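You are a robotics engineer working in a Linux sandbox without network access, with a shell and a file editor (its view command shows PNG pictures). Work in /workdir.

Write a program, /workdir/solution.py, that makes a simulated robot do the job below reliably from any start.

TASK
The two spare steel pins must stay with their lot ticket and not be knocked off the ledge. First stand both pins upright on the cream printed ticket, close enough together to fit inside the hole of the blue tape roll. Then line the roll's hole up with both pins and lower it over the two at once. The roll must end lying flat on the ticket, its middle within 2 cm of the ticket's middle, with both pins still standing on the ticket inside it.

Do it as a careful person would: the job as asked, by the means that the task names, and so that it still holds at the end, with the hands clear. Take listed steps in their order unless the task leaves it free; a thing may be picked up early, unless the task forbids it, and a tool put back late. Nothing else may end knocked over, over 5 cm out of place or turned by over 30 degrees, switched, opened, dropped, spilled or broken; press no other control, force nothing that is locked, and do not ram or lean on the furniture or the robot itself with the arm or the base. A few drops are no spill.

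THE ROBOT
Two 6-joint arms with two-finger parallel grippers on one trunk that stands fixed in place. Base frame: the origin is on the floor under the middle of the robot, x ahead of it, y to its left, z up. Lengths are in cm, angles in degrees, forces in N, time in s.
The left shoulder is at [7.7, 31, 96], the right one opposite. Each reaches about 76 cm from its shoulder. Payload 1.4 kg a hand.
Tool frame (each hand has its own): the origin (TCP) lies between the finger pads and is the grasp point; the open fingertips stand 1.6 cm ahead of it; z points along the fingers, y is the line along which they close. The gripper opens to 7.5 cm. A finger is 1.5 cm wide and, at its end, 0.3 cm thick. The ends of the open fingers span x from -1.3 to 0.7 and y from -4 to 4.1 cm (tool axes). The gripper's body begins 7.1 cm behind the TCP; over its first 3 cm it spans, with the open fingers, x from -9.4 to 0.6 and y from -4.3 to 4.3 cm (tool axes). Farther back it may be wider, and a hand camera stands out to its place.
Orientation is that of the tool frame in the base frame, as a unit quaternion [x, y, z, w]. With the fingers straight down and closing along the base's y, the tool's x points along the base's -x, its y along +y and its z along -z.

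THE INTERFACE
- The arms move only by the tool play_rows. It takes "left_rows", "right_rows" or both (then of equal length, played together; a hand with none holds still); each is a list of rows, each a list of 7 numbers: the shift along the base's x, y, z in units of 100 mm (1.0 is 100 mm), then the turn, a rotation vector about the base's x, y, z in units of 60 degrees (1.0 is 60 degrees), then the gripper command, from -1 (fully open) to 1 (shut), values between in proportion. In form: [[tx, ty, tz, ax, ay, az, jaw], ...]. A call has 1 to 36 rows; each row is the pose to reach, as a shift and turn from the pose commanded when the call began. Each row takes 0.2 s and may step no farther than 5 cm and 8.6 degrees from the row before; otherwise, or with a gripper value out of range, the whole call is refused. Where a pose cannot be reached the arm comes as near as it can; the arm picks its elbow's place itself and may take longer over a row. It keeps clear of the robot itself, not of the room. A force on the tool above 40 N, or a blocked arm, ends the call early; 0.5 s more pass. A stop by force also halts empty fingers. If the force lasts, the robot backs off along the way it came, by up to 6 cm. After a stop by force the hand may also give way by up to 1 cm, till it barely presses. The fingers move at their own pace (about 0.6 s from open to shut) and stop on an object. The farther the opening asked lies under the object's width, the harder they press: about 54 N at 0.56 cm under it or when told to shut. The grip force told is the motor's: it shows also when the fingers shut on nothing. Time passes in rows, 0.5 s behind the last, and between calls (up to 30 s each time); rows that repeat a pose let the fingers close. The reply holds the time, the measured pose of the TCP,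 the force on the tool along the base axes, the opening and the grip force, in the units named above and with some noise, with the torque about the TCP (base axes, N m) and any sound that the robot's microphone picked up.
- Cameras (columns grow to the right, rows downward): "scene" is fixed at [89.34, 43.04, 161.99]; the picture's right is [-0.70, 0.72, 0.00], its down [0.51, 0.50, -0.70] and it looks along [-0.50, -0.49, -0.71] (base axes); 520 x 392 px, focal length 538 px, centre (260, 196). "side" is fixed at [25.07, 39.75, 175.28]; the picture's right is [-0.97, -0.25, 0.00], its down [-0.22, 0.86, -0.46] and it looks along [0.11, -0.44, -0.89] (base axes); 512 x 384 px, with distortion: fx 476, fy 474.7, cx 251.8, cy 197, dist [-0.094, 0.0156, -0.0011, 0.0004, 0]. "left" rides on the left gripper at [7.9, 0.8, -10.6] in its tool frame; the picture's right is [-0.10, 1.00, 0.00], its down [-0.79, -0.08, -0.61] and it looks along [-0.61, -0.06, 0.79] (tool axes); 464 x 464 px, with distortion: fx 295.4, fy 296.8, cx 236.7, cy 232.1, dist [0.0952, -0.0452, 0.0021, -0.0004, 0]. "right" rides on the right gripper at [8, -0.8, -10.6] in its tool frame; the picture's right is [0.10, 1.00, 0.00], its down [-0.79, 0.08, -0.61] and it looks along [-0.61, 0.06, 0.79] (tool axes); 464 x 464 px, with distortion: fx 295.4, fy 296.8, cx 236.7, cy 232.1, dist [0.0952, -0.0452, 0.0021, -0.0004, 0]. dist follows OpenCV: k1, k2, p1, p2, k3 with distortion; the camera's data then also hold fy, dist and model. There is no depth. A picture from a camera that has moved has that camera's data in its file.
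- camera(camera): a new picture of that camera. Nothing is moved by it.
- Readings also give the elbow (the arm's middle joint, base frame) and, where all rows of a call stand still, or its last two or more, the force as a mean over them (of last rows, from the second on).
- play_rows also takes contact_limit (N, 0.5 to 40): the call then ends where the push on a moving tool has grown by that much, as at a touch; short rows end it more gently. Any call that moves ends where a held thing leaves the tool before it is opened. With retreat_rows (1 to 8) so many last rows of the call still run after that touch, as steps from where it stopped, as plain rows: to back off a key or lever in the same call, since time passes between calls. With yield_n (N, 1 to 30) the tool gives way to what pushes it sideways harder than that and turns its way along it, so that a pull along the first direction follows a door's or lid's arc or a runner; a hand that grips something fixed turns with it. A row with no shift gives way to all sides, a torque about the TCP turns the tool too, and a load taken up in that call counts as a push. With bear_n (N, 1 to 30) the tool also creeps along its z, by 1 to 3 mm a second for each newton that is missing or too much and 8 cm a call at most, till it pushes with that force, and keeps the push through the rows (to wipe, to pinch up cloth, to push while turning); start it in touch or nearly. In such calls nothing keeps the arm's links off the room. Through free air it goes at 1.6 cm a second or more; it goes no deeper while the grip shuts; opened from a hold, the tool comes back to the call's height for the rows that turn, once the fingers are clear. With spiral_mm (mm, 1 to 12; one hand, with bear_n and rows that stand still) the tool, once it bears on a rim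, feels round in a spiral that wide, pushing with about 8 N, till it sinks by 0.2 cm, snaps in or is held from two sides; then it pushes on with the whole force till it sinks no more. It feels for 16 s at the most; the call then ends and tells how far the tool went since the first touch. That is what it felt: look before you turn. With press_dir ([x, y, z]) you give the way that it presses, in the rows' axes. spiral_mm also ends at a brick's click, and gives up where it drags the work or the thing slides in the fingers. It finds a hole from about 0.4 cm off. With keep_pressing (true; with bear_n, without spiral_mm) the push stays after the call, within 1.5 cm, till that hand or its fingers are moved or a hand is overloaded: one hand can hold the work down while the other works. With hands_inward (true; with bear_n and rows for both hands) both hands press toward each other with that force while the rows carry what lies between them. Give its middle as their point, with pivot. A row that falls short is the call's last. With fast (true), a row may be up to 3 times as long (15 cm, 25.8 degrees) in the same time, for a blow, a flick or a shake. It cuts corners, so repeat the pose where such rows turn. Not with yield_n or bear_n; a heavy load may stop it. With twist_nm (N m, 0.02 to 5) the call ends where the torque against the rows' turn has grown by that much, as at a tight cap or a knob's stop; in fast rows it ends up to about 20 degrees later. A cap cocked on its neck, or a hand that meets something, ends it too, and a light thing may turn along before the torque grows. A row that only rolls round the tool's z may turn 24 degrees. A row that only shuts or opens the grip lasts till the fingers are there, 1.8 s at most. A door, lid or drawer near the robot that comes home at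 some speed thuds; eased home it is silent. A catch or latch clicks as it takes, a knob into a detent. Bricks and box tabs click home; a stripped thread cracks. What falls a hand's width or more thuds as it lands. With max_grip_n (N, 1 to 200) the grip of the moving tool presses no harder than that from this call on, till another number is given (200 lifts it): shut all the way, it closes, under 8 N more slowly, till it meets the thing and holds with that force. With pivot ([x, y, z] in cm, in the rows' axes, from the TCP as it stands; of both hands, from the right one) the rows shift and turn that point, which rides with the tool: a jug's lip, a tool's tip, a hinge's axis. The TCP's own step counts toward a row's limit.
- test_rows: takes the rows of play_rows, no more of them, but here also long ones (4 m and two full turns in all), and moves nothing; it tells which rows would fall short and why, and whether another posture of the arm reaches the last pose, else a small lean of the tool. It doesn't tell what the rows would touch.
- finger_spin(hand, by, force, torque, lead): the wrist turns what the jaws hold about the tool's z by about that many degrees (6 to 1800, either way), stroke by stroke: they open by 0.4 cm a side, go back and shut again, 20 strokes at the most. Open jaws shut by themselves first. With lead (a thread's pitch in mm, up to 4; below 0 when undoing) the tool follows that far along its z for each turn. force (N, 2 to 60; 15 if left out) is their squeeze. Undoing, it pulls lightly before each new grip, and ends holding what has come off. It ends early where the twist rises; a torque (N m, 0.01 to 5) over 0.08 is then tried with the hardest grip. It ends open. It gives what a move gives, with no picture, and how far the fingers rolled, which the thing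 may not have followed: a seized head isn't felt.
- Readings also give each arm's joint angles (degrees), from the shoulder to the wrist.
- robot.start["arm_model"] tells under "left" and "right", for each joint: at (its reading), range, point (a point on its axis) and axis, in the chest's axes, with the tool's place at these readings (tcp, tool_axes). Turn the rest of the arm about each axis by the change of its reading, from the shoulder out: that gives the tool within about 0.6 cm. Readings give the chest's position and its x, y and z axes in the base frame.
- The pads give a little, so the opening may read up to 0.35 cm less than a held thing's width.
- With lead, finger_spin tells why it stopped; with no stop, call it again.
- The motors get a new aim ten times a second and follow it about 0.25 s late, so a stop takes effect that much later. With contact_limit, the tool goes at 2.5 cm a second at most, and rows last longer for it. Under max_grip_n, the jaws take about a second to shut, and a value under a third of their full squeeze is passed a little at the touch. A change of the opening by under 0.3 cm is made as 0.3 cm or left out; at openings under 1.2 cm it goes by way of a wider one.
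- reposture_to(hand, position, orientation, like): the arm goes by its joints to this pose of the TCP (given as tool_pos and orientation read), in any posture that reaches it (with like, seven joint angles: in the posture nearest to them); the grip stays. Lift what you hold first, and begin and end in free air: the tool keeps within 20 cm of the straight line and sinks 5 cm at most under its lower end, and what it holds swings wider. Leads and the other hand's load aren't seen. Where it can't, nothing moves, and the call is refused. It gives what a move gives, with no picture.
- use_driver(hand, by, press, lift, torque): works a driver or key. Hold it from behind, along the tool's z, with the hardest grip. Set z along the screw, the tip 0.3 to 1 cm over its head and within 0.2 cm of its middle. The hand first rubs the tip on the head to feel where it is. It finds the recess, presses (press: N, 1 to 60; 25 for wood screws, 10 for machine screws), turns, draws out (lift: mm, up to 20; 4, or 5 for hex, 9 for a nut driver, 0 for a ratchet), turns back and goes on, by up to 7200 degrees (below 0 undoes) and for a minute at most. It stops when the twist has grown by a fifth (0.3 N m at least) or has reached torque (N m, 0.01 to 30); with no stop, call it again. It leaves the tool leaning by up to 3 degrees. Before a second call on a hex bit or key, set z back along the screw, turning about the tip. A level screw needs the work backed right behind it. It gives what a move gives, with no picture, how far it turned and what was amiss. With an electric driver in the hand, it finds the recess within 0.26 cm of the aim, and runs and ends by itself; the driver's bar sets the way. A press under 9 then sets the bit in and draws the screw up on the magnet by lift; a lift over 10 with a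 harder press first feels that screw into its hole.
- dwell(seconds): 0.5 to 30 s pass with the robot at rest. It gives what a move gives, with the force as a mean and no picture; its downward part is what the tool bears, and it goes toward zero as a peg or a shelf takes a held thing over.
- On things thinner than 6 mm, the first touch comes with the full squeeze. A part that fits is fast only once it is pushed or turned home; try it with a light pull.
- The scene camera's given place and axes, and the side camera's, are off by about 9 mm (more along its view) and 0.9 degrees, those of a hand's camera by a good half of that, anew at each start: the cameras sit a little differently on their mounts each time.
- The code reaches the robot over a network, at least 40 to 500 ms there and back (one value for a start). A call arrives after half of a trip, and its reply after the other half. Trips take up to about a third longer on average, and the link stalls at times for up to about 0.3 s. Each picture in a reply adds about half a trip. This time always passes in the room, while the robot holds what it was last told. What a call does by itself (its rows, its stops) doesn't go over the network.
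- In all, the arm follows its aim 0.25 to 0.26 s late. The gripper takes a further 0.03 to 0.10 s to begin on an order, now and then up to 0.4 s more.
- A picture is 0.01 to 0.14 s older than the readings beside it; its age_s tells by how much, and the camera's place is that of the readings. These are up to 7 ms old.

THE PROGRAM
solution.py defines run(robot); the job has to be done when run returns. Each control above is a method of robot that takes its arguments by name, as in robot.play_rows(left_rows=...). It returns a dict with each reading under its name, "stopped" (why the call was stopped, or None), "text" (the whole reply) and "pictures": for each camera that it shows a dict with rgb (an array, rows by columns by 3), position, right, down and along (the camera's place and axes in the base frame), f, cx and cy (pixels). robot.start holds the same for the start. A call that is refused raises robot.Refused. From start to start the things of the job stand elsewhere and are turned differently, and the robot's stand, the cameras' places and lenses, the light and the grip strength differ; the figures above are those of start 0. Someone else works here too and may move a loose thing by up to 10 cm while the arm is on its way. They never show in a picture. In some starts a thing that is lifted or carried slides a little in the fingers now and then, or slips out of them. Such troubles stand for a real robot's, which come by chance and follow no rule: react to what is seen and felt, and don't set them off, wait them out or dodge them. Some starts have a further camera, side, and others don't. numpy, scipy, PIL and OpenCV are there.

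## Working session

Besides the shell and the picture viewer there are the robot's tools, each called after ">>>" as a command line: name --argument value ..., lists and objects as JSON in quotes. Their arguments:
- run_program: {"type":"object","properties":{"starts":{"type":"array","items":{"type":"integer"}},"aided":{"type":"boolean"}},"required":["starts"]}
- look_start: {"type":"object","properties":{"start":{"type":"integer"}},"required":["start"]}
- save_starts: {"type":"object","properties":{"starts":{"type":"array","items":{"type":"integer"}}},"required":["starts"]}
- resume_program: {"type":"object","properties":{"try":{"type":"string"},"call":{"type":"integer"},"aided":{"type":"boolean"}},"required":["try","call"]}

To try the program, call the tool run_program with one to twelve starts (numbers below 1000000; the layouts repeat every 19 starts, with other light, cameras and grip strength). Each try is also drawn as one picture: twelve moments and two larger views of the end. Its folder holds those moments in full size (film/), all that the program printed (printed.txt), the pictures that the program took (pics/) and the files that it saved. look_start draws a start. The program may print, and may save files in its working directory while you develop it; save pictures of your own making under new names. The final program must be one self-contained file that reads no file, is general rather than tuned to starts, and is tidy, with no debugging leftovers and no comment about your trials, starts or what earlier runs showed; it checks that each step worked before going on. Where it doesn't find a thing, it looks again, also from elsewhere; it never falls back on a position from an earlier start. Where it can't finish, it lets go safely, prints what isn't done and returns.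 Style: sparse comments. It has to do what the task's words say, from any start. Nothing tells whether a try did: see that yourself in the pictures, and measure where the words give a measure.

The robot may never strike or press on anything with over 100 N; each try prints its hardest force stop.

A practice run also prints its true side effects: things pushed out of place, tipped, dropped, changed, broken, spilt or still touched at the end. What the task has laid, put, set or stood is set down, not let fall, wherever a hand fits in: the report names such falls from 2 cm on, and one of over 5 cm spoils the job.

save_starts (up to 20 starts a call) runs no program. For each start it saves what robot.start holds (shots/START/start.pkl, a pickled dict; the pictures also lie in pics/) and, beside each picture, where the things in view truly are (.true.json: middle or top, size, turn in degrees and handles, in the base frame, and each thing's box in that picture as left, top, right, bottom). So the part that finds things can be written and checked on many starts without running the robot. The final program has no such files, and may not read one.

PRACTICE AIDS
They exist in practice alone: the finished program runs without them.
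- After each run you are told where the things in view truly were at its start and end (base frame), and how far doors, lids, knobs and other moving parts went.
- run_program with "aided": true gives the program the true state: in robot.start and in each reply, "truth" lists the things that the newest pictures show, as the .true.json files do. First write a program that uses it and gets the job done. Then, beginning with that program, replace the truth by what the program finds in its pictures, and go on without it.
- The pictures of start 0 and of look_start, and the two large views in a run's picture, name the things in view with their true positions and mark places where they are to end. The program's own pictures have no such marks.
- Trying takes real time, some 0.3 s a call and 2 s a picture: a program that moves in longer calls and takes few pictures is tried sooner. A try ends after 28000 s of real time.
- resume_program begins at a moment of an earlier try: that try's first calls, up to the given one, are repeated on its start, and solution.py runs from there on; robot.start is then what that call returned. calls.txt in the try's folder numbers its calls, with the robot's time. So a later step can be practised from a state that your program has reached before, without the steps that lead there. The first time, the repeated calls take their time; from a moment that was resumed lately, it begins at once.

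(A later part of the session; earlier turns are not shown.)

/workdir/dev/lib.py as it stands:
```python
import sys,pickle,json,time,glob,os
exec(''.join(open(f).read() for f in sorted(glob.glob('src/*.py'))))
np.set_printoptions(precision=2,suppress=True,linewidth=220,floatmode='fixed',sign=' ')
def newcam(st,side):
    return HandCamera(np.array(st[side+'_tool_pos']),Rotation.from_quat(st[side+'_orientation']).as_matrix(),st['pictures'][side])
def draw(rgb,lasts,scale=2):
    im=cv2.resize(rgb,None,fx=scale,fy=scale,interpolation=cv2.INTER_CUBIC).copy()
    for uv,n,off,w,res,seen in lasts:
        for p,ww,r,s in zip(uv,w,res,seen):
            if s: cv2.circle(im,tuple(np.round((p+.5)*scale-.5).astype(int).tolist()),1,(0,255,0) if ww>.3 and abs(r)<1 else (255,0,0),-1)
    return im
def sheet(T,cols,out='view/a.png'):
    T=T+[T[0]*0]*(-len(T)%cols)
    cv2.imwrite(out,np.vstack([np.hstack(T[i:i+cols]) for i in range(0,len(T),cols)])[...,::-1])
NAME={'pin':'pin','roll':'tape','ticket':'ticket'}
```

```bash
cd /workdir; cat src/c_cam.py src/d_arm.py
```

```text
class Thing:
    """A pin, the roll or the ticket on the ledge; place is x, y and turn."""

    def __init__(self, kind, place, lying=False):
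        self.kind, self.place, self.lying = kind, np.array(place, float), lying
        self.in_view = False

    @property
    def xy(self):
        return self.place[:2]

    def pose(self, place=None):
        """Middle of its foot, and its axis."""
        place = self.place if place is None else place
        return lying_pose(place) if self.lying else (np.r_[place[:2], 0], UP)

    def outline(self, place, eye):
        if self.kind == 'ticket':
            return ticket_outline(np.r_[place[:2], 0], place[2])
        return round_outline(self, *self.pose(place), eye)

    def gap(self, points):
        """Distance of points from the thing."""
        spots = points[..., :2] - self.xy
        radius = norm(spots, axis=-1)
        if self.kind == 'roll':
            prisms = [(np.maximum(radius - ROLL_R, HOLE_R - radius), ROLL_H)]
        elif self.lying:
            along = np.clip(spots @ heading(self.place[2]), -.6, 2.6)[..., None] * heading(self.place[2])
            prisms = [(norm(spots - along, axis=-1) - HEAD_R, 2 * HEAD_R)]
        else:
            prisms = [(radius - SHANK_R, PIN_H), (radius - HEAD_R, NECK_H)]
        return np.min([np.hypot(np.maximum(beside, 0), np.maximum(points[..., 2] - height, 0))
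                       for beside, height in prisms], 0)


def round_outline(thing, base, axis, eye):
    outline = roll_outline if thing.kind == 'roll' else pin_silhouette if thing.lying else pin_outline
    return outline(base, axis, eye)


# Share of an outline that must be in view: where the thing is expected, and elsewhere.
LEAST_SEEN = {'pin': (.35, .6), 'roll': (.15, .35), 'ticket': (.15, .5)}


class Held:
    """What the fingers hold: its foot and axis in the tool frame."""

    def __init__(self, thing, base, axis):
        self.kind, self.lying, self.base, self.axis = thing.kind, thing.lying, base, axis


def in_tool_frame(arm_position, arm_axes, shot):
    axes = Rotation.from_matrix([shot['right'], shot['down'], shot['along']]).as_matrix()
    return (shot['position'] - arm_position) @ arm_axes, axes @ arm_axes


class HandCamera:
    """Sees things relative to the fingers, and learns how far the arm's readings are off.

    Its state is the ledge's height in the arm's readings and the hand's unread lean about x and y.
    """

    LOOSEST = np.array([1.2, 3 * DEG, 3 * DEG]) ** 2

    def __init__(self, position, frame, shot):
        self.told = self.mount = in_tool_frame(position, frame, shot)
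        self.mount_quality = 0
        self.state = np.array([WORK_HEIGHT, 0, 0])
        self.spread = np.diag(self.LOOSEST)
        self.position, self.frame = position, frame

    def take(self, shot, width):
        eye, axes = in_tool_frame(np.zeros(3), np.eye(3), shot)
        frame = axes.T @ self.told[1]
        position = eye - frame @ self.told[0]
        way = norm(position - self.position) + 15 * norm(rotvec(frame @ self.frame.T))
        drift = np.array([.04 + .025 * way, *[(.15 + .1 * way) * DEG] * 2]) ** 2
        self.spread = self.spread + np.diag(np.clip(self.LOOSEST - np.diag(self.spread), 0, drift))
        self.position, self.frame = position, frame
        self.picture = Picture(shot)
        if width > 4 and self.mount_quality < .85:
            self.find_mount(width)
        eye, axes = self.mount
        self.picture.hide([(solid - eye) @ axes.T for solid in finger_solids(width)])
        self.picture.hidden[int(.7 * self.picture.size[1]):] = 1
        self.plain = self.picture.without_print()

    def find_mount(self, width):
        eye, axes = self.told
        fingers = finger_outline(width)

        def model(x):
            return seen_from(fingers, eye + x[:3], axes @ rotation(x[3:]))

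        sideways = np.arange(-1.3, 1.31, .1)
        shifts = grid(sideways, sideways, np.arange(-2.4, 2.5, .3)).reshape(-1, 3)
        shift = self.picture.best_shift(model(np.zeros(6)), shifts)[0]
        x, _, _, quality = self.picture.fit(model, np.zeros(6), np.diag(np.repeat([.6, .006], 3) ** 2),
                                            (4, 3, 2, 2), np.r_[-shift @ axes, 0, 0, 0])
        if quality > max(self.mount_quality, .4):
            self.mount, self.mount_quality = (eye + x[:3], axes @ rotation(x[3:])), quality

    def tool(self, state=None):
        """True place and axes of the tool when the picture was taken."""
        state = self.state if state is None else state
        return self.position - state[0] * UP, rotation([*state[1:3], 0]) @ self.frame

    def view(self, state=None):
        position, frame = self.tool(state)
        return position + frame @ self.mount[0], self.mount[1] @ frame.T

    def measure_held(self, held):
        """Follow a held thing as it slides between the pads, then blank it out."""
        eye, axes = self.mount

        def pose(x):
            turn = rotation(x[3:])
            return turn @ held.base + x[:3], turn @ held.axis

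        def model(x):
            return seen_from(round_outline(held, *pose(x), eye), eye, axes)

        slides = np.arange(-1.5, 1.51, .15)
        slides = grid(slides, [-.15, 0, .15], slides).reshape(-1, 3)
        shift = self.picture.best_shift(model(np.zeros(6))[::2], slides @ axes.T)[0] @ axes
        spread = np.diag(np.array([.4, .15, .4, .03, .1, .03]) ** 2)
        fits = [self.picture.fit(model, np.zeros(6), spread, (8, 6, 4, 3, 2, 2), np.r_[start, 0, 0, 0])
                for start in (np.zeros(3), shift)]
        x, _, _, quality = max(fits, key=lambda fit: fit[3])
        self.picture.last = self.picture.lasts[x.tobytes()]  # DEV
        if quality > .45:
            held.base, held.axis = pose(x)
        self.picture.hide([(solid - eye) @ axes.T for solid in round_solids(held.kind, held.base, held.axis, eye)])
        return quality

    def try_thing(self, thing, slack):
        """Fit a thing near its supposed place, together with the camera's state."""
        def model(x):
            eye, axes = self.view(x[:3])
            return seen_from(thing.outline(x[3:], eye), eye, axes)

        picture = self.plain if thing.kind == 'ticket' else self.picture
        prior = np.r_[self.state, thing.place]
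        if picture.shows(picture.pixels(model(prior)[:, :3])).mean() < .1:
            return None
        starts, reaches = [prior], (12, 9, 6, 4, 3, 2, 2)
        if thing.kind == 'pin':
            shifts = grid(*[np.arange(-1, 1.01, .1)] * 2, [0]).reshape(-1, 3)
            axes = self.view()[1]
            starts.append(prior + np.r_[0, 0, 0, picture.best_shift(model(prior), shifts @ axes.T)[0] @ axes])
            reaches = (5, 4, 3, 2, 2)
        least_seen = LEAST_SEEN[thing.kind][slack > 1]
        fits = []
        for trust, least_quality in ((self.spread, .7), (np.diag(self.LOOSEST), .8)):
            if thing.kind == 'ticket' and slack > 1:
                least_quality = .85
            spread = block_diag(trust, np.diag(np.array([1, 1, .08]) * slack) ** 2)
            x, covariance, seen, quality = max((picture.fit(model, prior, spread, reaches, start) for start in starts),
                                               key=lambda fit: fit[3])
            change = x[:3] - self.state
            self.trace.append((thing.kind, slack, x, seen, quality, change @ np.linalg.solve(trust, change), picture.lasts[x.tobytes()]))  # DEV
            if seen > least_seen and quality > least_quality and change @ np.linalg.solve(trust, change) < 25:
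                fits.append((quality * seen ** .2, x, covariance, thing))
            if not .4 < quality < least_quality + .1 or seen < .6:
                break
        return max(fits, key=lambda fit: fit[0], default=None)

    def find(self, expected):
        """Things in the last picture, searched for everywhere and where they are expected."""
        self.trace = []  # DEV
        found, offset = [], np.zeros(3)
        eye = self.view()[0]
        within = np.clip(2.3 * eye[2], 22, 38)
        expected = [thing for thing in expected if norm(thing.pose()[0] - eye) < within]
        for kind, most in (('roll', 1), ('ticket', 1), ('pin', 2)):
            top = TopView(self.picture, *self.view(), within)
            search = {'roll': top.rolls, 'ticket': top.tickets, 'pin': top.pins}[kind]
            tracked = [Thing(kind, t.place + offset, t.lying) for t in expected if t.kind == kind]
            seeds = [Thing(kind, place) for _, place in search()] + tracked
            for _ in range(most):
                fits = [fit for fit in (self.try_thing(seed, .6 if seed in tracked else 3) for seed in seeds) if fit]
                seeds = [fit[3] for fit in fits if fit[3] not in tracked] + tracked
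                if not fits:
                    break
                _, x, covariance, seed = max(fits, key=lambda fit: fit[0])
                self.state, self.spread = x[:3], covariance[:3, :3]
                thing = Thing(kind, x[3:], seed.lying)
                found.append((thing, self.state, covariance[3:, :3] @ np.linalg.inv(self.spread)))
                for known in expected:
                    if kind == known.kind == 'ticket':
                        offset = np.r_[thing.xy - known.xy, 0]
                if kind != 'ticket':
                    eye, axes = self.view()
                    self.picture.hide([(s - eye) @ axes.T for s in round_solids(kind, *thing.pose(), eye)])
        for thing, state, coupling in found:
            thing.place += coupling @ (self.state - state)
        return [thing for thing, _, _ in found]


STRAINED = 8.5


class Setback(Exception):
    """A step didn't work out; the job goes on from what is then seen."""


def tool_frame(yaw, tilt):
    """Fingers down, leaning outward by tilt; they close across the heading yaw."""
    return rotation(yaw * UP) @ rotation([0, -tilt, 0]) @ np.diag([-1., 1, -1])


class Arm:
    """Moves the tool to true poses over the ledge."""

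    FRICTION_LAG = np.array([.19, .70, .5, .4, .25, .32]) * DEG
    LEVER = 20  # cm that count as much as one radian

    def __init__(self, robot, side):
        self.robot, self.side = robot, side
        model = robot.start['arm_model'][side]
        chest, origin = np.transpose(robot.start['chest axes']), np.array(robot.start['chest position'])
        self.joints = norm(model['axis'], axis=1) > .5
        self.zero = np.radians(model['at'])[self.joints]
        self.limits = np.radians(model['range'])[self.joints] + [2 * DEG, -2 * DEG]
        self.pivots = np.array(model['point'])[self.joints] @ chest.T + origin
        self.axes = unit(np.array(model['axis'])[self.joints] @ chest.T)
        self.zero_pose = (chest @ model['tcp'] + origin,
                          Rotation.from_matrix(chest @ np.transpose(model['tool_axes'])).as_matrix())
        self.foot = self.pivots[0, :2]
        self.read(robot.start)
        self.command = self.position, self.frame
        self.friction = np.zeros(6)
        self.jaw = -1.
        self.held = None
        self.parked = False
        self.camera = HandCamera(self.position, self.frame, robot.start['pictures'][side])
        self.camera.take(robot.start['pictures'][side], self.width)

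    def read(self, reply):
        self.position = np.array(reply[self.side + '_tool_pos'])
        self.frame = Rotation.from_quat(reply[self.side + '_orientation']).as_matrix()
        self.angles = np.radians(reply[self.side + '_joint angles'])[self.joints]
        self.width = reply[self.side + '_width']

    def pose(self):
        height, *lean = self.camera.state
        return self.position - height * UP, rotation([*lean, 0]) @ self.frame

    def as_read(self, position, frame):
        height, *lean = self.camera.state
        return position + height * UP, rotation([*lean, 0]).T @ frame

    def forward(self, angles):
        turn, shift, pivots, axes = np.eye(3), np.zeros(3), [], []
        for pivot, axis, angle in zip(self.pivots, self.axes, angles - self.zero):
            pivots.append(turn @ pivot + shift)
            axes.append(turn @ axis)
            turn = turn @ rotation(axis * angle)
            shift = pivots[-1] - turn @ pivot
        position = turn @ self.zero_pose[0] + shift
        jacobian = np.c_[np.cross(axes, position - pivots), self.LEVER * np.array(axes)].T
        return position, turn @ self.zero_pose[1], jacobian

    def inverse(self, position, frame, angles):
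        for _ in range(30):
            here, turned, jacobian = self.forward(angles)
            miss = np.r_[position - here, self.LEVER * rotvec(frame @ turned.T)]
            if norm(miss) < .003:
                break
            step = jacobian.T @ np.linalg.solve(jacobian @ jacobian.T + .3 * np.eye(6), miss)
            angles = np.clip(angles + step * min(1, .4 / abs(step).max()), *self.limits.T)
        return angles, norm(miss), jacobian

    def strain(self, position, frame):
        """0 for an easy pose, over STRAINED where the arm is too stretched to be steered well."""
        if norm(position[:2] - self.foot) > 68 or (position + frame @ self.camera.mount[0])[0] < 18:
            return np.inf
        _, miss, jacobian = self.inverse(*self.as_read(position, frame), self.angles)
        return np.inf if miss > .05 else max(5.5 - np.linalg.svd(jacobian, compute_uv=False)[-1], 0) ** 2

    def play(self, rows, **options):
        reply = self.robot.play_rows(**{self.side + '_rows': rows}, **options)
        self.read(reply)
        if reply['stopped']:
            self.command = self.position, self.frame
            raise Setback(reply['stopped'])

    def move(self, position, frame, speed, breakaway=.25 * DEG):
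        """A straight move whose command leads each joint by what its friction holds back."""
        position, frame = self.as_read(position, frame)
        shift, turn = position - self.position, rotvec(frame @ self.frame.T)
        count = int(np.clip(np.ceil(max(7.5 * norm(shift) / speed, norm(turn) / (4 * DEG))), 2, 35))
        angles, _, jacobian = self.inverse(self.position, self.frame, self.angles)
        sag = np.r_[self.command[0] - self.position, self.LEVER * rotvec(self.command[1] @ self.frame.T)]
        sag -= jacobian @ (self.FRICTION_LAG * self.friction)
        rows = []
        for share in np.arange(1, count + 1) / count:
            share = share * share * (3 - 2 * share)
            place, turned = self.position + share * shift, rotation(share * turn) @ self.frame
            before = angles
            angles, _, jacobian = self.inverse(place, turned, before)
            step = angles - before
            self.friction += (np.sign(step) - self.friction) * (1 - np.exp(-abs(step) / breakaway))
            lead = sag * np.exp(-share * norm(shift) / 15) + jacobian @ (self.FRICTION_LAG * self.friction)
            place, turned = place + lead[:3], rotation(lead[3:] / self.LEVER) @ turned
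            rows.append([*((place - self.command[0]) / 10).tolist(),
                         *(rotvec(turned @ self.command[1].T) / (60 * DEG)).tolist(), self.jaw])
        self.command, self.parked = (place, turned), False
        self.play(rows + rows[-1:])
        if norm(self.position - position) > 2.5:
            raise Setback('the arm fell short of its aim')

    def settle(self, position, frame, within=.12, tries=4):
        for _ in range(tries):
            if norm(self.pose()[0] - position) > within:
                self.move(position, frame, 4, breakaway=1.5 * DEG)

    def rise(self, height):
        position, frame = self.pose()
        if position[2] < height - .5:
            self.move(np.r_[position[:2], height], frame, 5)

    def grip(self, opening):
        jaw = float(np.clip(1 - opening / 3.75, -1, 1))
        if jaw != self.jaw:
            self.jaw = jaw
            self.play([[0, 0, 0, 0, 0, 0, jaw]] * 2, max_grip_n=32)

    def park(self):
        if not self.parked:
            self.rise(10)
            self.move(np.array([30, np.copysign(38, self.foot[1]), 21]), tool_frame(0, .2), 20)
            self.parked = True

    def look(self, expected):
        shot = self.robot.camera(camera=self.side)['pictures'][self.side]
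        self.camera.take(shot, self.width)
        self.position, self.frame = self.camera.position, self.camera.frame
        if self.held:
            self.camera.measure_held(self.held)
        return self.camera.find(expected)
```

```bash
cd /workdir; cat src/e_job.py
```

```text
SPACING = 3.0  # between the two pins' axes
LOW, HIGH = 1.5, 5.7  # a carried thing's height over the ledge, and when it passes over the pins
ABOVE = 7.1  # the tool's height at which the fingertips clear a standing pin
GRASP_HEIGHT = {'pin': 3.6, 'roll': 2.25}
GRIPPED = {'pin': (.6, 1.2), 'roll': (1.4, 2.3)}
OPENINGS = {'pin': (4.4, 3.0, 2.0), 'roll': (4.6, 3.6, 3.0)}
FOOTPRINT = {'pin': 1.5, 'roll': ROLL_R, 'ticket': 7}
# Rows of views along the ledge: distance from its near edge, the hand's swing, and places in y.
SWEEP = ((4, 0, (30, 10, -10, -30)), (18, 0, (-20, -1, 20, 38, -38)), (7, .5, (-38, -20, 1, 20, 38)))

Stance = namedtuple('Stance', 'cost yaw opening')
Plan = namedtuple('Plan', 'cost arm tilt side take put')


def grasp_pose(kind, xy, yaw, tilt, side):
    """A pin is pinched by its shank, the roll by its wall on the given side."""
    ahead = 1.6 * np.sin(tilt) - .5 * np.cos(tilt) + .4
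    spot = xy - ahead * heading(yaw) + side * 4.65 * heading(yaw + np.pi / 2)
    return np.r_[spot, GRASP_HEIGHT[kind]], tool_frame(yaw, tilt)


def hand_points(opening):
    """Points on the fingers and on the camera's housing, in the tool frame."""
    sections = ((1.6, -.65, .27), (.8, -1.4, .4), (0, -2.1, .55), (-1, -3, .75), (-2, -3.9, 1.1), (-3, -5.2, 1.5))
    fingers = [(x, side * (opening / 2 + y), z) for z, far, thick in sections
               for x in np.linspace(far, .5, 4) for y in (0, thick) for side in (1, -1)]
    ball = unit(grid(*[[-1, 0, 1.]] * 3).reshape(-1, 3))
    return np.r_[fingers, [8.5, 0, -11.4] + ball * [3, 3.8, 3]]


def load_points(kind, height):
    """Points round the foot of a carried thing."""
    radii = (HOLE_R, 4.7, ROLL_R) if kind == 'roll' else (HEAD_R,)
    return np.vstack([circle(radius, height, np.arange(24) * 15 * DEG) for radius in radii])


def clearance(points, obstacles):
    return np.min([np.full(points.shape[:-1], 9.)] + [thing.gap(points) for thing in obstacles], (0, -1))


def middle_of(things):
    return np.mean([thing.xy for thing in things], 0)


class Job:
    def __init__(self, robot):
        self.robot = robot
        self.arms = [Arm(robot, 'left'), Arm(robot, 'right')]
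        self.things = []
        self.ledge = None
        self.pin_line = None
        self.roll_set_down = False
        self.setbacks = 0
        self.failed_searches = 0

    # What is known

    def all(self, kind):
        return [thing for thing in self.things if thing.kind == kind]

    def one(self, kind):
        if not self.all(kind):
            raise Setback(f'lost sight of the {kind}')
        return self.all(kind)[0]

    def lacking(self):
        held = [arm.held.kind for arm in self.arms if arm.held]
        return [kind for kind, count in (('ticket', 1), ('roll', 1), ('pin', 2))
                if len(self.all(kind)) + held.count(kind) < count]

    def obstacles(self, but=None):
        return [thing for thing in self.things if thing.kind != 'ticket' and thing is not but]

    def inset(self, spots):
        """How far spots lie within the ledge's long edges."""
        normal, near, far = self.ledge
        return np.minimum(spots @ normal - near, far - spots @ normal)

    def follow_ticket(self, found):
        """Each view is off by a little, so the ticket and what is on it are shifted as one."""
        for ticket in self.all('ticket'):
            riders = [thing for thing in self.obstacles() if norm(thing.xy - ticket.xy) < 5]
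            known = [thing for thing in riders if thing.kind == 'pin']
            seen = [thing for thing in found if thing.kind == 'pin' and norm(thing.xy - ticket.xy) < 6]
            shifts = [thing.xy - ticket.xy for thing in found if thing.kind == 'ticket']
            if not shifts and seen and len(seen) == len(known):
                shifts = [middle_of(seen) - middle_of(known)]
            shift = min(shifts or [a.xy - b.xy for a in seen for b in known], key=norm, default=np.zeros(2))
            if norm(shift) < 5:
                for thing in [ticket] + riders:
                    thing.xy[:] += shift

    def look(self, arm):
        for thing in self.things:
            thing.in_view = False
        found = arm.look(self.things)
        self.follow_ticket(found)
        for kind in ('ticket', 'roll', 'pin'):
            new = [thing for thing in found if thing.kind == kind]
            pairs = sorted(((norm(a.xy - b.xy), a, b) for a in new for b in self.all(kind)), key=lambda p: p[0])
            for distance, thing, known in pairs:
                if thing in new and not known.in_view and (distance < 5 or kind not in self.lacking()):
                    known.place, known.lying, known.in_view = thing.place, thing.lying, True
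                    new.remove(thing)
            for thing in new:
                if kind in self.lacking():
                    thing.in_view = True
                    self.things.append(thing)
        self.note(arm)  # DEV

    def nearest_arm(self, xy):
        return min(self.arms, key=lambda arm: norm(xy - arm.foot))

    def look_at(self, xy, arm=None, height=11, swing=0):
        arm = arm or self.nearest_arm(xy)
        for other in self.arms:
            if other is not arm:
                other.park()
        yaw = bearing(xy - arm.foot) + swing
        for tilt in np.arange(8, 50, 7):
            pose = np.r_[xy - .25 * tilt * heading(yaw), height], tool_frame(yaw, tilt * DEG)
            if arm.strain(*pose) < 2.5:
                arm.rise(ABOVE)
                arm.grip(7.5)
                arm.move(*pose, 20)
                self.look(arm)
                return

    def hints(self):
        """Where the scene camera sees things; it is only good to a few cm."""
        shot = self.robot.camera(camera='scene')['pictures']['scene']
        eye, axes = in_tool_frame(WORK_HEIGHT * UP, np.eye(3), shot)
        top = TopView(Picture(shot), eye, axes, 300)
        normal, near, far = top.ledge()
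        hints = [('ticket', place[:2]) for score, place in top.tickets() if score > .45]
        rolls = [place[:2] for score, place in top.rolls() if score > .4]
        hints += [('roll', xy) for xy in rolls]
        hints += [('pin', place[:2]) for score, place in top.pins()
                  if score > .45 and place[:2] @ normal < far - 1.5 and all(norm(place[:2] - xy) > 7 for xy in rolls)]
        return (normal, near, far), [(kind, xy) for kind, xy in hints if near < xy @ normal < far and abs(xy[1]) < 52]

    def search(self):
        """Look with the hands where the scene camera suggests, then all along the ledge."""
        for arm in self.arms:
            arm.park()
        (normal, near, far), hints = self.hints()
        self.ledge = self.ledge or (normal, near, far)
        for kind, xy in hints:
            if kind in self.lacking() and not any(norm(thing.xy - xy) < 3 for thing in self.all(kind)):
                self.look_at(xy)
        for kind, xy in hints:
            if kind == 'ticket' and self.all(kind) and norm(self.one(kind).xy - xy) < 9:
                shift = (self.one(kind).xy - xy) @ normal
                self.ledge = normal, near + shift, far + shift
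        normal, near, far = self.ledge
        for depth, swing, places in SWEEP:
            for y in places:
                if self.lacking():
                    self.look_at(np.array([(near + depth - y * normal[1]) / normal[0], y]), None, 15, swing)
        self.failed_searches += bool(self.lacking())

    def check_ticket(self, arm):
        """See the ticket and all that should be on it; what isn't seen from any side is gone."""
        ticket = self.one('ticket')
        unseen = [thing for thing in self.things if norm(thing.xy - ticket.xy) < 6]
        for swing in (.5, -.5, 0):
            if unseen:
                self.look_at(ticket.xy, arm, 11, swing * np.sign(arm.foot[1]))
                unseen = [thing for thing in unseen if not thing.in_view]
        self.things = [thing for thing in self.things if thing not in unseen]

    def placed_pins(self):
        """The pins that can stay where they stand."""
        middle = self.one('ticket').xy
        pins = [pin for pin in self.all('pin') if not pin.lying]
        if len(pins) == 2 and norm(pins[0].xy - pins[1].xy) < SPACING + .9 and norm(middle_of(pins) - middle) < 1:
            return pins
        return sorted((pin for pin in pins if abs(norm(pin.xy - middle) - SPACING / 2) < .7),
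                      key=lambda pin: pin.xy[0])[-1:]

    def undone(self):
        """What the task still lacks."""
        if self.lacking():
            return ['not found: ' + ', '.join(self.lacking())]
        ticket, roll = self.one('ticket'), self.one('roll')
        standing = [pin for pin in self.all('pin') if not pin.lying and
                    (abs(rotation(-ticket.place[2] * UP)[:2, :2] @ (pin.xy - ticket.xy)) < TICKET_HALF - .5).all()]
        checks = {'both pins standing on the ticket': len(standing) == 2,
                  'both pins inside the roll': all(norm(pin.xy - roll.xy) < HOLE_R - .6 for pin in self.all('pin')),
                  'the roll laid on the middle of the ticket': self.roll_set_down and norm(roll.xy - ticket.xy) < 1.5}
        return [name for name, holds in checks.items() if not holds]

    # Planning

    def stance(self, arm, kind, xy, tilt, side, obstacles, must_see):
        """The best heading and opening for the hand at a place; after setbacks others are preferred."""
        options = []
        for swing in np.arange(-60, 61, 15) * DEG:
            yaw = bearing(xy - arm.foot) + swing
            position, frame = grasp_pose(kind, xy, yaw, tilt, side)
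            cost = ((swing - (0, 0, .5, -.5)[self.setbacks % 4]) / .6) ** 2
            if must_see:
                sight = np.linspace(np.r_[xy, .5], position + frame @ arm.camera.mount[0], 25)
                cost += 4 * max(1 - clearance(sight, obstacles), 0)
            gaps = [clearance(hand_points(opening) @ frame.T + position, obstacles) for opening in OPENINGS[kind]]
            options += sorted(Stance(cost + 5 * max(1.3 - gap, 0) ** 2 + .3 * rank, yaw, opening)
                              for rank, (opening, gap) in enumerate(zip(OPENINGS[kind], gaps)) if gap > .25)[:1]
        best = Stance(np.inf, 0, 0)
        for option in sorted(options):
            if option.cost < best.cost:
                strain = arm.strain(*grasp_pose(kind, xy, option.yaw, tilt, side))
                if strain < STRAINED / 2:
                    best = min(best, option._replace(cost=option.cost + 1.5 * strain))
        return best

    def plan(self, arms, kind, origin, goal, obstacles):
        """The easiest way for one arm to take a thing and put it at the goal; it costs inf if there is none."""
        best = Plan(np.inf, *[None] * 5)
        for tilt in (22, 28, 33, 39, 45):
            for arm in arms:
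                farthest = max(norm(origin - arm.foot), norm(goal - arm.foot))
                cost = ((tilt - 22) / 9) ** 2 + farthest / 10 - .5 * (not arm.parked)
                for side in (1, -1) if kind == 'roll' else (0,):
                    if farthest < 52 + .4 * tilt and cost - 1 < best.cost:
                        take, put = (self.stance(arm, kind, xy, tilt * DEG, side, obstacles, xy is origin)
                                     for xy in (origin, goal))
                        behind = side * unit(origin - goal) @ heading(put.yaw + np.pi / 2)
                        if cost + take.cost + put.cost + behind < best.cost:
                            best = Plan(cost + take.cost + put.cost + behind, arm, tilt * DEG, side, take, put)
        return best

    def free_spot(self, thing, goal):
        """Room on the ledge from where the arm that reaches the goal best can fetch a thing."""
        spots = grid(np.arange(30, 70, 1.5), np.arange(-36, 37, 1.5)).reshape(-1, 2)
        room = self.inset(spots) - FOOTPRINT[thing.kind] + 1
        for other in self.things:
            if other is not thing:
                room = np.minimum(room, norm(spots - other.xy, axis=1) - FOOTPRINT[thing.kind] - FOOTPRINT[other.kind])
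        stretch = np.max([norm(spots - self.nearest_arm(xy).foot, axis=1) for xy in (thing.xy, goal)], 0)
        cost = np.maximum(stretch, 48) + .15 * norm(spots - thing.xy, axis=1) + 3 * np.maximum(5 - room, 0) ** 2
        return spots[np.argmin(cost)]

    def choose(self, arms, thing, goal):
        """A plan to the goal, or to a spot where the thing is out of the way and can be taken anew."""
        obstacles = self.obstacles(thing)
        spot = self.free_spot(thing, self.one('ticket').xy)
        plan = self.plan(arms, thing.kind, thing.xy, spot if goal is None else goal(), obstacles)
        if goal and plan.cost > 9 and norm(spot - thing.xy) > 4:
            first = self.plan(arms, thing.kind, thing.xy, spot, obstacles)
            if first.cost + min(self.plan(self.arms, thing.kind, spot, goal(), obstacles).cost, 50) < plan.cost:
                plan, goal = first, None
        if plan.arm is None:
            raise Setback(f'no way to move the {thing.kind}')
        return plan, None if goal else spot

    def slot(self, pin):
        """A pin's place: across the ticket's middle from the other, in line with the fingers that bring the roll."""
        middle = self.one('ticket').xy
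        for other in self.all('pin'):
            if other is not pin and norm(other.xy - middle) < 4.5:
                return middle + max(SPACING - norm(other.xy - middle), 1.2) * unit(middle - other.xy)
        if self.pin_line is None:
            plan = self.plan(self.arms, 'roll', self.one('roll').xy, middle, [])
            self.pin_line = heading(plan.put.yaw if plan.cost < 12 else bearing(middle - self.nearest_arm(middle).foot))
        return middle + SPACING / 2 * self.pin_line

    def between_pins(self):
        pins = [pin for pin in self.all('pin') if not pin.lying]
        if len(pins) < 2 or norm(pins[0].xy - pins[1].xy) > SPACING + 1.3:
            raise Setback('the pins no longer stand in their places')
        return middle_of(pins)

    def next_move(self):
        """The thing to move next and a function that gives its goal; without one it is moved aside."""
        placed, roll, ticket = self.placed_pins(), self.one('roll'), self.one('ticket')
        if len(placed) == 2:
            return roll, self.between_pins
        pin = min((pin for pin in self.all('pin') if pin not in placed), key=lambda pin: norm(pin.xy - ticket.xy))
        if norm(roll.xy - ticket.xy) < 9.5 or norm(roll.xy - pin.xy) < 7.5:
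            return roll, None
        return pin, lambda: self.slot(pin)

    # Handling

    def pick(self, thing, plan):
        arm, planned = plan.arm, thing.xy.copy()

        def aim():
            return grasp_pose(thing.kind, thing.xy, plan.take.yaw, plan.tilt, plan.side)

        arm.grip(plan.take.opening)
        for height, within in ((ABOVE, .7), (GRASP_HEIGHT[thing.kind], .35)):
            for _ in range(3):
                position, frame = aim()
                arm.move(np.r_[position[:2], height], frame, 10 if height == ABOVE else 4)
                self.look(arm)
                if (height == ABOVE and not thing.in_view) or norm(thing.xy - planned) > 3:
                    raise Setback(f'the {thing.kind} is not where it was')
                if norm(np.r_[aim()[0][:2], height] - arm.pose()[0]) < within:
                    break
        arm.settle(*aim())
        position, frame = arm.pose()
        base, axis = thing.pose()
        arm.grip(0)
        least, most = GRIPPED[thing.kind]
        if not least < arm.width < most:
            arm.grip(plan.take.opening)
            thing.in_view = False
            raise Setback(f'the fingers did not get the {thing.kind} right')
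        base = (base - position) @ frame
        base[1] = -4.6 * plan.side
        arm.held = Held(thing, base, axis @ frame)
        self.things.remove(thing)
        self.roll_set_down = False
        arm.move(position + LOW * UP, frame, 3)
        self.look(arm)

    @staticmethod
    def holding_pose(plan, xy, height, yaw):
        """The tool's pose that has the held thing upright with its foot at a place."""
        held, frame = plan.arm.held, tool_frame(yaw, plan.tilt)
        righting = np.cross(frame @ held.axis, UP)
        frame = rotation(unit(righting) * min(np.arcsin(norm(righting)), 15 * DEG)) @ frame
        radius = ROLL_R if held.kind == 'roll' else HEAD_R
        return np.r_[xy, height + radius * norm((frame @ held.axis)[:2])] - frame @ held.base, frame

    @staticmethod
    def whereabouts(arm):
        """The held thing's foot, and the hand's heading."""
        position, frame = arm.pose()
        return position + frame @ arm.held.base, bearing(frame[:, 1]) - np.pi / 2

    @staticmethod
    def check_grip(arm):
        held = arm.held
        if -held.base @ held.axis > GRASP_HEIGHT[held.kind] + .9:
            raise Setback(f'the {held.kind} is sliding out of the fingers')

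    def route(self, plan, goal, height):
        """The next corner on a way round the other things, the way's length and its narrowest gap."""
        arm = plan.arm
        foot, yaw = self.whereabouts(arm)
        position, frame = self.holding_pose(plan, np.zeros(2), height, 0)
        body = np.r_[hand_points(arm.width)[::3] @ frame.T + position, load_points(arm.held.kind, height)[-24:]]
        corners = (foot[:2] + goal) / 2 + grid(*[np.arange(-18, 19, 3)] * 2).reshape(-1, 2)
        stretch = max(norm(foot[:2] - arm.foot), norm(goal - arm.foot), 52)
        usable = (self.inset(corners) > 4) & (norm(corners - arm.foot, axis=1) < stretch)
        corners = np.r_[[goal], corners[usable]]
        first, second = norm(corners - foot[:2], axis=1), norm(corners - goal, axis=1)
        share = np.linspace(0, 1, 31)
        gone = share * (first + second)[:, None]
        way = (foot[:2] + np.minimum(gone, first[:, None])[..., None] * unit(corners - foot[:2])[:, None]
               + np.maximum(gone - first[:, None], 0)[..., None] * unit(goal - corners)[:, None])
        turned = np.stack([body @ rotation((yaw + s * (plan.put.yaw - yaw)) * UP).T for s in share])
        gaps = clearance(turned + np.pad(way, ((0, 0), (0, 0), (0, 1)))[:, :, None], self.obstacles())
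        cost = (first + second) * (1 + (np.maximum(3.5 - gaps, 0) ** 3).mean(1))
        best = np.argmin(cost + .5 * (second > 0) + 100 * ((first < 2.5) & (second > 0)))
        return corners[best], first[best] + second[best], gaps[best].min()

    def carry(self, plan, goal):
        """Bring the held thing over goal() just clear of the ledge, looking after each short leg."""
        arm, height = plan.arm, LOW
        foot, yaw = self.whereabouts(arm)
        if arm.held.kind == 'roll' and any(norm(pin.xy - foot[:2]) < ROLL_R + 1.2 for pin in self.all('pin')):
            height = HIGH
            arm.move(*self.holding_pose(plan, foot[:2], HIGH, yaw), 3)
            self.look(arm)
        for _ in range(14):
            foot, yaw = self.whereabouts(arm)
            if norm(goal() - foot[:2]) < .6 and abs(plan.put.yaw - yaw) < 5 * DEG:
                return
            self.check_grip(arm)
            corner, length, gap = self.route(plan, goal(), height)
            if gap < .2:
                break
            leg = min(norm(corner - foot[:2]), length if length < 5 else min(9, length - 3))
            turn = (plan.put.yaw - yaw) * min(leg / max(length - 3, leg, .1), 1)
            pose = self.holding_pose(plan, foot[:2] + leg * unit(corner - foot[:2]), height, yaw + turn)
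            if arm.strain(*pose) > STRAINED:
                break
            arm.move(*pose, 7)
            self.look(arm)
        raise Setback(f'no free way for the {arm.held.kind}')

    def hover(self, plan, goal, height, within):
        """Hold the thing over goal(), correcting from fresh pictures."""
        arm = plan.arm
        for attempt in range(5):
            pose = self.holding_pose(plan, goal(), height, plan.put.yaw)
            miss = norm(pose[0] - arm.pose()[0])
            if attempt and miss < within * (1 if attempt < 3 else 2):
                return
            if attempt == 4 or arm.strain(*pose) > STRAINED:
                raise Setback(f'the {arm.held.kind} could not be lined up')
            if miss > .5:
                arm.move(*pose, 4)
            arm.settle(*pose, within / 2, 2)
            self.look(arm)

    def set_down(self, plan, xy):
        arm = plan.arm
        pose = self.holding_pose(plan, xy, -.08, self.whereabouts(arm)[1])
        arm.move(*pose, 2)
        if arm.pose()[0][2] > pose[0][2] + .2:
            arm.settle(*pose, tries=1)
        self.things.append(Thing(arm.held.kind, [*self.whereabouts(arm)[0][:2], 0]))
        arm.held = None
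        arm.grip(plan.put.opening)
        arm.rise(ABOVE + .3)

    def beside_pins(self, plan):
        """From the pins to where the roll waits, with the pins in the camera's view."""
        middle, here = self.between_pins(), self.whereabouts(plan.arm)[0][:2]
        options = []
        for swing in np.arange(-90, 91, 15) * DEG:
            offset = 10.5 * heading(plan.put.yaw - plan.side * np.pi / 2 + swing)
            cost = 10 * swing ** 2 + .5 * norm(middle + offset - here) + max(6 - self.inset(middle + offset), 0) ** 2
            strain = plan.arm.strain(*self.holding_pose(plan, middle + offset, HIGH, plan.put.yaw))
            if strain < STRAINED / 2:
                options.append((cost + 2 * strain, tuple(offset)))
        if not options:
            raise Setback('no room beside the pins')
        return np.array(min(options)[1])

    def lower_over_pins(self, plan):
        offset = self.beside_pins(plan)
        self.carry(plan, lambda: self.between_pins() + offset)
        self.hover(plan, lambda: self.between_pins() + offset, HIGH, .4)
        if not all(pin.in_view for pin in self.all('pin')):
            raise Setback('the pins are not in view')
        self.check_grip(plan.arm)
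        for height, within in ((HIGH, .35), (3, .3), (.8, .25)):
            self.hover(plan, self.between_pins, height, within)
        self.set_down(plan, self.between_pins())
        self.roll_set_down = True

    def stand_on_ticket(self, plan, goal):
        self.carry(plan, goal)
        if not self.one('ticket').in_view:
            self.things.remove(self.one('ticket'))
            raise Setback('the ticket is not where it was')
        self.hover(plan, goal, .8, .25)
        self.set_down(plan, goal())

    def step(self):
        """Find what is lacking, or make the next move as far as one arm can."""
        if self.lacking():
            self.search()
            return
        thing, goal = self.next_move()
        arm = self.choose(self.arms, thing, goal)[0].arm
        if not thing.in_view or arm.parked or norm(arm.pose()[0][:2] - thing.xy) > 12:
            self.look_at(thing.xy, arm)
        if not thing.in_view:
            self.look_at(thing.xy, arm, 15, .5)
        if not thing.in_view:
            self.things.remove(thing)
            raise Setback(f'the {thing.kind} is not where it was')
        if self.next_move()[0] is not thing:
            return
        plan, spot = self.choose([arm], *self.next_move())
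        self.say(thing, plan, spot)  # DEV
        self.pick(thing, plan)
        if spot is not None:
            self.carry(plan, lambda: spot)
            self.set_down(plan, spot)
            self.look_at(spot, arm)
            return
        if thing.kind == 'roll':
            self.lower_over_pins(plan)
        else:
            self.stand_on_ticket(plan, goal)
        self.check_ticket(arm)

    def let_go(self, arm):
        """Put down what is still held on the nearest free spot, and take the hand up."""
        if arm.held:
            kind, (foot, yaw) = arm.held.kind, self.whereabouts(arm)
            if arm.width < GRIPPED[kind][0] / 2:
                arm.held = None
                self.things.append(Thing(kind, [*foot[:2], 0]))
            else:
                stance = Stance(0, yaw, OPENINGS[kind][-1])
                plan = Plan(0, arm, np.arcsin(arm.pose()[1][:2, 2] @ heading(yaw)), 0, stance, stance)
                spots = foot[:2] + grid(*[np.arange(-12, 13, 1.5)] * 2).reshape(-1, 2)
                gaps = clearance(load_points(kind, 0) + np.pad(spots, ((0, 0), (0, 1)))[:, None], self.obstacles())
                cost = (norm(spots - foot[:2], axis=1) + 20 * np.maximum(.7 - gaps, 0) + 10 * (self.inset(spots) < 2)
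                        + np.maximum(norm(spots - arm.foot, axis=1) - norm(foot[:2] - arm.foot), 0))
                spot = spots[np.argmin(cost)]
                if norm(spot - foot[:2]) > .1:
                    for xy in (foot[:2], spot):
                        arm.move(*self.holding_pose(plan, xy, HIGH, yaw), 4)
                self.set_down(plan, spot)
            for thing in self.things:
                thing.in_view = False
        arm.rise(ABOVE)

    def attempt(self, action, *arguments):
        try:
            action(*arguments)
            return True
        except (Setback, self.robot.Refused) as setback:
            print('Setback:', setback)
            self.setbacks += 1
            return False

    def work(self):
        for _ in range(24):
            if not self.undone() or self.failed_searches == 2:
                break
            if self.attempt(self.step):
                self.setbacks = 0
            elif not all(any(self.attempt(self.let_go, arm) for _ in range(3)) for arm in self.arms):
                break
        for arm in self.arms:
            if arm.held:
                self.attempt(arm.grip, OPENINGS[arm.held.kind][-1])
            self.attempt(arm.park)
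        print('Not done: ' + '; '.join(self.undone()) if self.undone() else 'Done.')


def run(robot):
    Job(robot).work()
```

```bash
cd /workdir; cat dev/build.sh; cat dev/devwrap.py; cat dev/x_topple.py; cat dev/ev8.py; cat dev/show.py; ls runs | tail -20; ls dev
```

```text
#!/bin/bash
cd /workdir
if [ "$1" = final ]; then cat src/*.py | grep -v '# DEV$' > solution.py
else cat src/*.py dev/devwrap.py $1 > solution.py; fi
python -c "import ast;ast.parse(open('solution.py').read())" && wc -l solution.py


import pickle as _pickle, time as _time
_LOG=[];_TXT=[]
def _f(v): return np.array2string(np.asarray(v,float),precision=2,suppress_small=True,floatmode='fixed',separator=' ',max_line_width=200)
def _note(self,arm):
    import inspect
    tag='/'.join(f.function for f in inspect.stack(0)[2:4][::-1])
    cam=arm.camera;p,F=arm.pose();n=sum(1 for e in _LOG if e[0]=='camera')-1
    s='#%d %s %-16s tcp%s st%s'%(n,arm.side[0],tag,_f(p),_f(np.r_[cam.state[0],cam.state[1:]/DEG]))
    if arm.held: s+=' held%s lean%.1f q%.2f'%(_f(p+F@arm.held.base),np.arccos(min(1,(F@arm.held.axis)[2]))/DEG,cam.held_quality)
    L=[cam.held_last] if arm.held else []
    for t in self.things:
        if t.in_view:
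            c=[r for r in cam.trace if r[0]==t.kind and norm(r[2][3:5]-t.xy)<.7]
            b=max(c,key=lambda r:r[4]) if c else None
            s+=' %s%s%s'%('L' if t.lying else t.kind[0],_f(t.xy),'q%.2f/%.2f'%(b[4],b[3]) if b else '')
            if b: L.append(b[-1])
    _LOG[-1][2]['tag']=tag;_LOG[-1][2]['fits']=L;_TXT.append(s)
def _say(self,thing,plan,spot):
    s='%s %s by %s tilt %.0f side %d take %.0f/%.1f put %.0f/%.1f spot %s'%(thing.kind,_f(thing.xy),plan.arm.side,plan.tilt/DEG,plan.side,plan.take.yaw/DEG,plan.take.opening,plan.put.yaw/DEG,plan.put.opening,spot)
    print(s)
Job.note=_note;Job.say=_say
_mh=HandCamera.measure_held
def _mh2(self,held):
    self.held_quality=q=_mh(self,held);self.held_last=self.picture.last;return q
HandCamera.measure_held=_mh2
_print=print
def print(*a):
    s=' '.join(str(x) for x in a);_TXT.append('>> '+s);_print(s[:150])
class _Logged:
    def __init__(self, robot):
        self._r = robot; self.start = robot.start; self.Refused = robot.Refused
        _LOG.append(('start', {}, robot.start))
    def __getattr__(self, name):
        f = getattr(self._r, name)
        def call(*a, **k):
            out = f(*a, **k)
            _LOG.append((name, k, out))
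            if name=='play_rows':
                side='left' if 'left_rows' in k else 'right'
                _TXT.append('     call %d %s n%d %s f%s w%.2f %s'%(len(_LOG)-1,side[0],len(k[side+'_rows']),_f(out[side+'_tool_pos']),_f(out[side+'_force']),out[side+'_width'],out['stopped'] or ''))
            return out
        return call
_run = run
def run(robot):
    t=_time.process_time()
    try:
        _run(_Logged(robot))
    finally:
        _print('cpu %.0f'%(_time.process_time()-t))
        with open('log.pkl', 'wb') as f: _pickle.dump(_LOG, f)
        with open('trace.txt','w') as f: f.write('\n'.join(_TXT)+'\n')


def topple(job, pin, spot, swing, sign):
    arm = job.nearest_arm(pin.xy)
    job.look_at(pin.xy, arm)
    plan = job.plan([arm], 'pin', pin.xy, spot, job.obstacles(pin))
    job.pick(pin, plan)
    job.carry(plan, lambda: spot)
    yaw = plan.put.yaw + swing
    frame = tool_frame(yaw, plan.tilt - 50 * DEG)
    base = np.r_[spot, .95]
    arm.move(base + UP - frame @ arm.held.base, frame, 6)
    arm.move(base - frame @ arm.held.base, frame, 3)
    arm.held = None
    arm.grip(3)
    arm.rise(9)
    return arm


def _run(robot):
    job = Job(robot)
    job.search()
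    rng = np.random.default_rng(int(abs(robot.start['left_tool_pos'][0]) * 1000))
    for pin in list(job.all('pin')):
        spots = grid(np.arange(34, 50, 1.), np.arange(-36, 37, 1.)).reshape(-1, 2)
        room = np.minimum(job.inset(spots), np.min([norm(spots - t.xy, axis=1) - FOOTPRINT[t.kind] for t in job.things if t is not pin], 0))
        foot = job.nearest_arm(pin.xy).foot
        spot = spots[np.argmin(np.maximum(8 - room, 0) * 3 + np.maximum(norm(spots - foot, axis=1) - 38, 0) + .1 * norm(spots - pin.xy, axis=1))]
        arm = topple(job, pin, spot, rng.choice([-1, 1]) * rng.uniform(50, 80) * DEG, 1)
        for h, sw, d in ((11, 0, 0), (15, .7, 6), (8, -.8, 0), (7, .9, 0)):
            job.look_at(spot + d * heading(rng.uniform(0, 6.3)), arm, h, sw)
        job.things.append(Thing('pin', [*spot, 0]))
    for arm in job.arms:
        arm.park()
    robot.camera(camera='scene')
exec(open('dev/lib.py').read())
if not os.path.exists('/tmp/ly.pkl'):
    D=[]
    for run in sorted(glob.glob('runs/012_*')):
        log=pickle.load(open(f'{run}/log.pkl','rb'));st=log[0][2];last=st;i=-1
        for nn,k,r in log[1:]:
            if 'left_tool_pos' in r:last=r
            if nn!='camera':continue
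            i+=1;side=k['camera']
            if not r.get('tag','').endswith('look_at'): continue
            cam=newcam(st,side);cam.take(st['pictures'][side],7.49);cam.take(r['pictures'][side],last[side+'_width']);cam.find([])
            D.append((run,i,r,side,last[side+'_width'],{k:v for k,v in cam.__dict__.items() if k not in('picture','plain','trace')},cam.picture.hidden))
    pickle.dump(D,open('/tmp/ly.pkl','wb'))
D=pickle.load(open('/tmp/ly.pkl','rb'));T=[];Q=[];B=[]
for run,i,r,side,w,d,hid in D:
    cam=HandCamera.__new__(HandCamera);cam.__dict__.update(d);cam.picture=Picture(r['pictures'][side]);cam.picture.hidden=hid;cam.trace=[]
    tr=[np.array(t['centre'][:2]) for t in r['truth'] if 'pin' in t['name'] and t['tilt']>50]
    eye,A=cam.view();q=0
    for g,p in TopView(cam.picture,eye,A,np.clip(2.3*eye[2],22,38)).fallen_pins():
        cam.try_thing(Thing('pin',p,True),3)
    for t in cam.trace:
        if t[3]<.85: continue
        if any(norm(c-t[2][3:5])<4.5 for c in tr): q=max(q,t[4])
        else: B.append(t[4])
    if r['tag'].startswith('_run'):
        Q.append(q);T.append(draw(r['pictures'][side]['rgb'],[t[-1] for t in cam.trace if t[4]>.6 and t[4]>=q],1)[:330])
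print(np.sort(Q));print(np.sort(B)[-8:]);sheet(T[:20],5)
exec(open('dev/lib.py').read())
run=sys.argv[1];ids=[int(a) for a in sys.argv[2:]]
log=pickle.load(open(f'runs/{run}/log.pkl','rb'));C=[r for n,k,r in log if n=='camera']
T=[]
for i in ids:
    r=C[i];rgb=list(r['pictures'].values())[0]['rgb']
    im=cv2.resize(draw(rgb,r.get('fits',[]),1)[:350],(464,350));cv2.putText(im,'%d %s'%(i,r.get('tag','')),(5,20),0,.5,(255,0,0),1);T.append(im)
sheet(T,min(4,len(T)))
010_start8
010_start9
011_start19
011_start20
011_start21
011_start23
011_start25
011_start27
011_start29
011_start30
011_start31
011_start35
011_start36
011_start37
012_start0
012_start1
012_start14
012_start5
012_start8
012_start9
an1.py
an2.py
arm.py
build.sh
calf.py
calf2.py
camerr.py
crop.py
devwrap.py
ed.py
err.py
ev1.py
ev2.py
ev3.py
ev4.py
ev5.py
ev6.py
ev7.py
ev8.py
exp1.py
exp2.py
exp3.py
exp4.py
exp5.py
exp6.py
fing.py
fing2.py
fing3.py
geom.py
kin.py
lib.py
logwrap.py
montage.py
plan1.py
reach.py
redo.py
res.py
sheet.py
show.py
tips.py
tmp.py
vis.py
x_topple.py
zoom.py
```

```bash
cd /workdir; dev/build.sh; cat dev/lib.py | head -60; cat dev/ev5.py
```

```text
1319 solution.py
import sys,pickle,json,time,glob,os
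exec(''.join(open(f).read() for f in sorted(glob.glob('src/*.py'))))
np.set_printoptions(precision=2,suppress=True,linewidth=220,floatmode='fixed',sign=' ')
def newcam(st,side):
    return HandCamera(np.array(st[side+'_tool_pos']),Rotation.from_quat(st[side+'_orientation']).as_matrix(),st['pictures'][side])
def draw(rgb,lasts,scale=2):
    im=cv2.resize(rgb,None,fx=scale,fy=scale,interpolation=cv2.INTER_CUBIC).copy()
    for uv,n,off,w,res,seen in lasts:
        for p,ww,r,s in zip(uv,w,res,seen):
            if s: cv2.circle(im,tuple(np.round((p+.5)*scale-.5).astype(int).tolist()),1,(0,255,0) if ww>.3 and abs(r)<1 else (255,0,0),-1)
    return im
def sheet(T,cols,out='view/a.png'):
    T=T+[T[0]*0]*(-len(T)%cols)
    cv2.imwrite(out,np.vstack([np.hstack(T[i:i+cols]) for i in range(0,len(T),cols)])[...,::-1])
NAME={'pin':'pin','roll':'tape','ticket':'ticket'}
exec(open('dev/lib.py').read())
# free detection on pictures of runs where nothing has moved yet, and on start pictures
def report(name,cam,T):
    F=cam.find([]);s=''
    eye,A=cam.view();hid=cam.picture.hidden.copy()
    for t in T:
        k=[k for k in NAME if NAME[k] in t['name']]
        if not k: continue
        k=k[0];c=np.array(t['centre'][:2]);th=Thing(k,[*c,np.radians(t['yaw'])])
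        cam.picture.hidden[:]=0;e,a=cam.mount;cam.picture.hide([(so-e)@a.T for so in finger_solids(7.49)]);cam.picture.hidden[324:]=1
        vis=cam.picture.shows(cam.picture.pixels(seen_from(th.outline(th.place,eye),eye,A)[:,:3])).mean()
        got=[f for f in F if f.kind==k and norm(f.xy-c)<4]
        tr=[r for r in cam.trace if r[0]==k and norm(r[2][3:5]-c)<4];q=max([r[4] for r in tr]+[0])
        if vis>.75 and norm(np.r_[c,0]-eye)<36:
            Q[k].append(q)
            if not got: s+=' MISS %s vis%.2f q%.2f'%(k,vis,q)
        for f in got:
            if k=='ticket' and abs((f.place[2]-th.place[2]+np.pi/2)%np.pi-np.pi/2)>.2: s+=' TURN'
    for f in F:
        if min(norm(np.array(t['centre'][:2])-f.xy) for t in T if NAME[f.kind] in t['name'])>4.5: s+=' FALSE %s %s'%(f.kind,f.xy)
    for r in cam.trace:
        if r[3]>.5 and min(norm(np.array(t['centre'][:2])-r[2][3:5]) for t in T if NAME[r[0]] in t['name'])>4.5: B[r[0]].append(r[4])
    if s: print(name,s)
Q={k:[] for k in NAME};B={k:[0] for k in NAME}
for i in range(20):
    st=pickle.load(open(f'shots/{i}/start.pkl','rb'));T=json.load(open(f'shots/{i}/pics/000_scene.true.json'))['things']
    for side in ('left','right'):
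        cam=newcam(st,side);cam.take(st['pictures'][side],7.49);report('shot %d %s'%(i,side),cam,T)
for run,n in (('009_start3',16),('009_start5',19),('009_start6',8),('009_start4',5),('009_start2',5),('009_start0',5)):
    log=pickle.load(open(f'runs/{run}/log.pkl','rb'));st=log[0][2];last=st;i=-1
    T=json.load(open(f'shots/{run[9:]}/pics/000_scene.true.json'))['things']
    for nn,k,r in log[1:]:
        if 'left_tool_pos' in r:last=r
        if nn!='camera':continue
        i+=1;side=k['camera']
        if side=='scene' or i>n or last[side+'_width']<4: continue
        cam=newcam(st,side);cam.take(st['pictures'][side],7.49);cam.take(r['pictures'][side],last[side+'_width']);report('%s %d'%(run,i),cam,T)
for k in Q: print(k,len(Q[k]),np.percentile(Q[k],[0,5,20,50]),'false',np.sort(B[k])[-4:])
```

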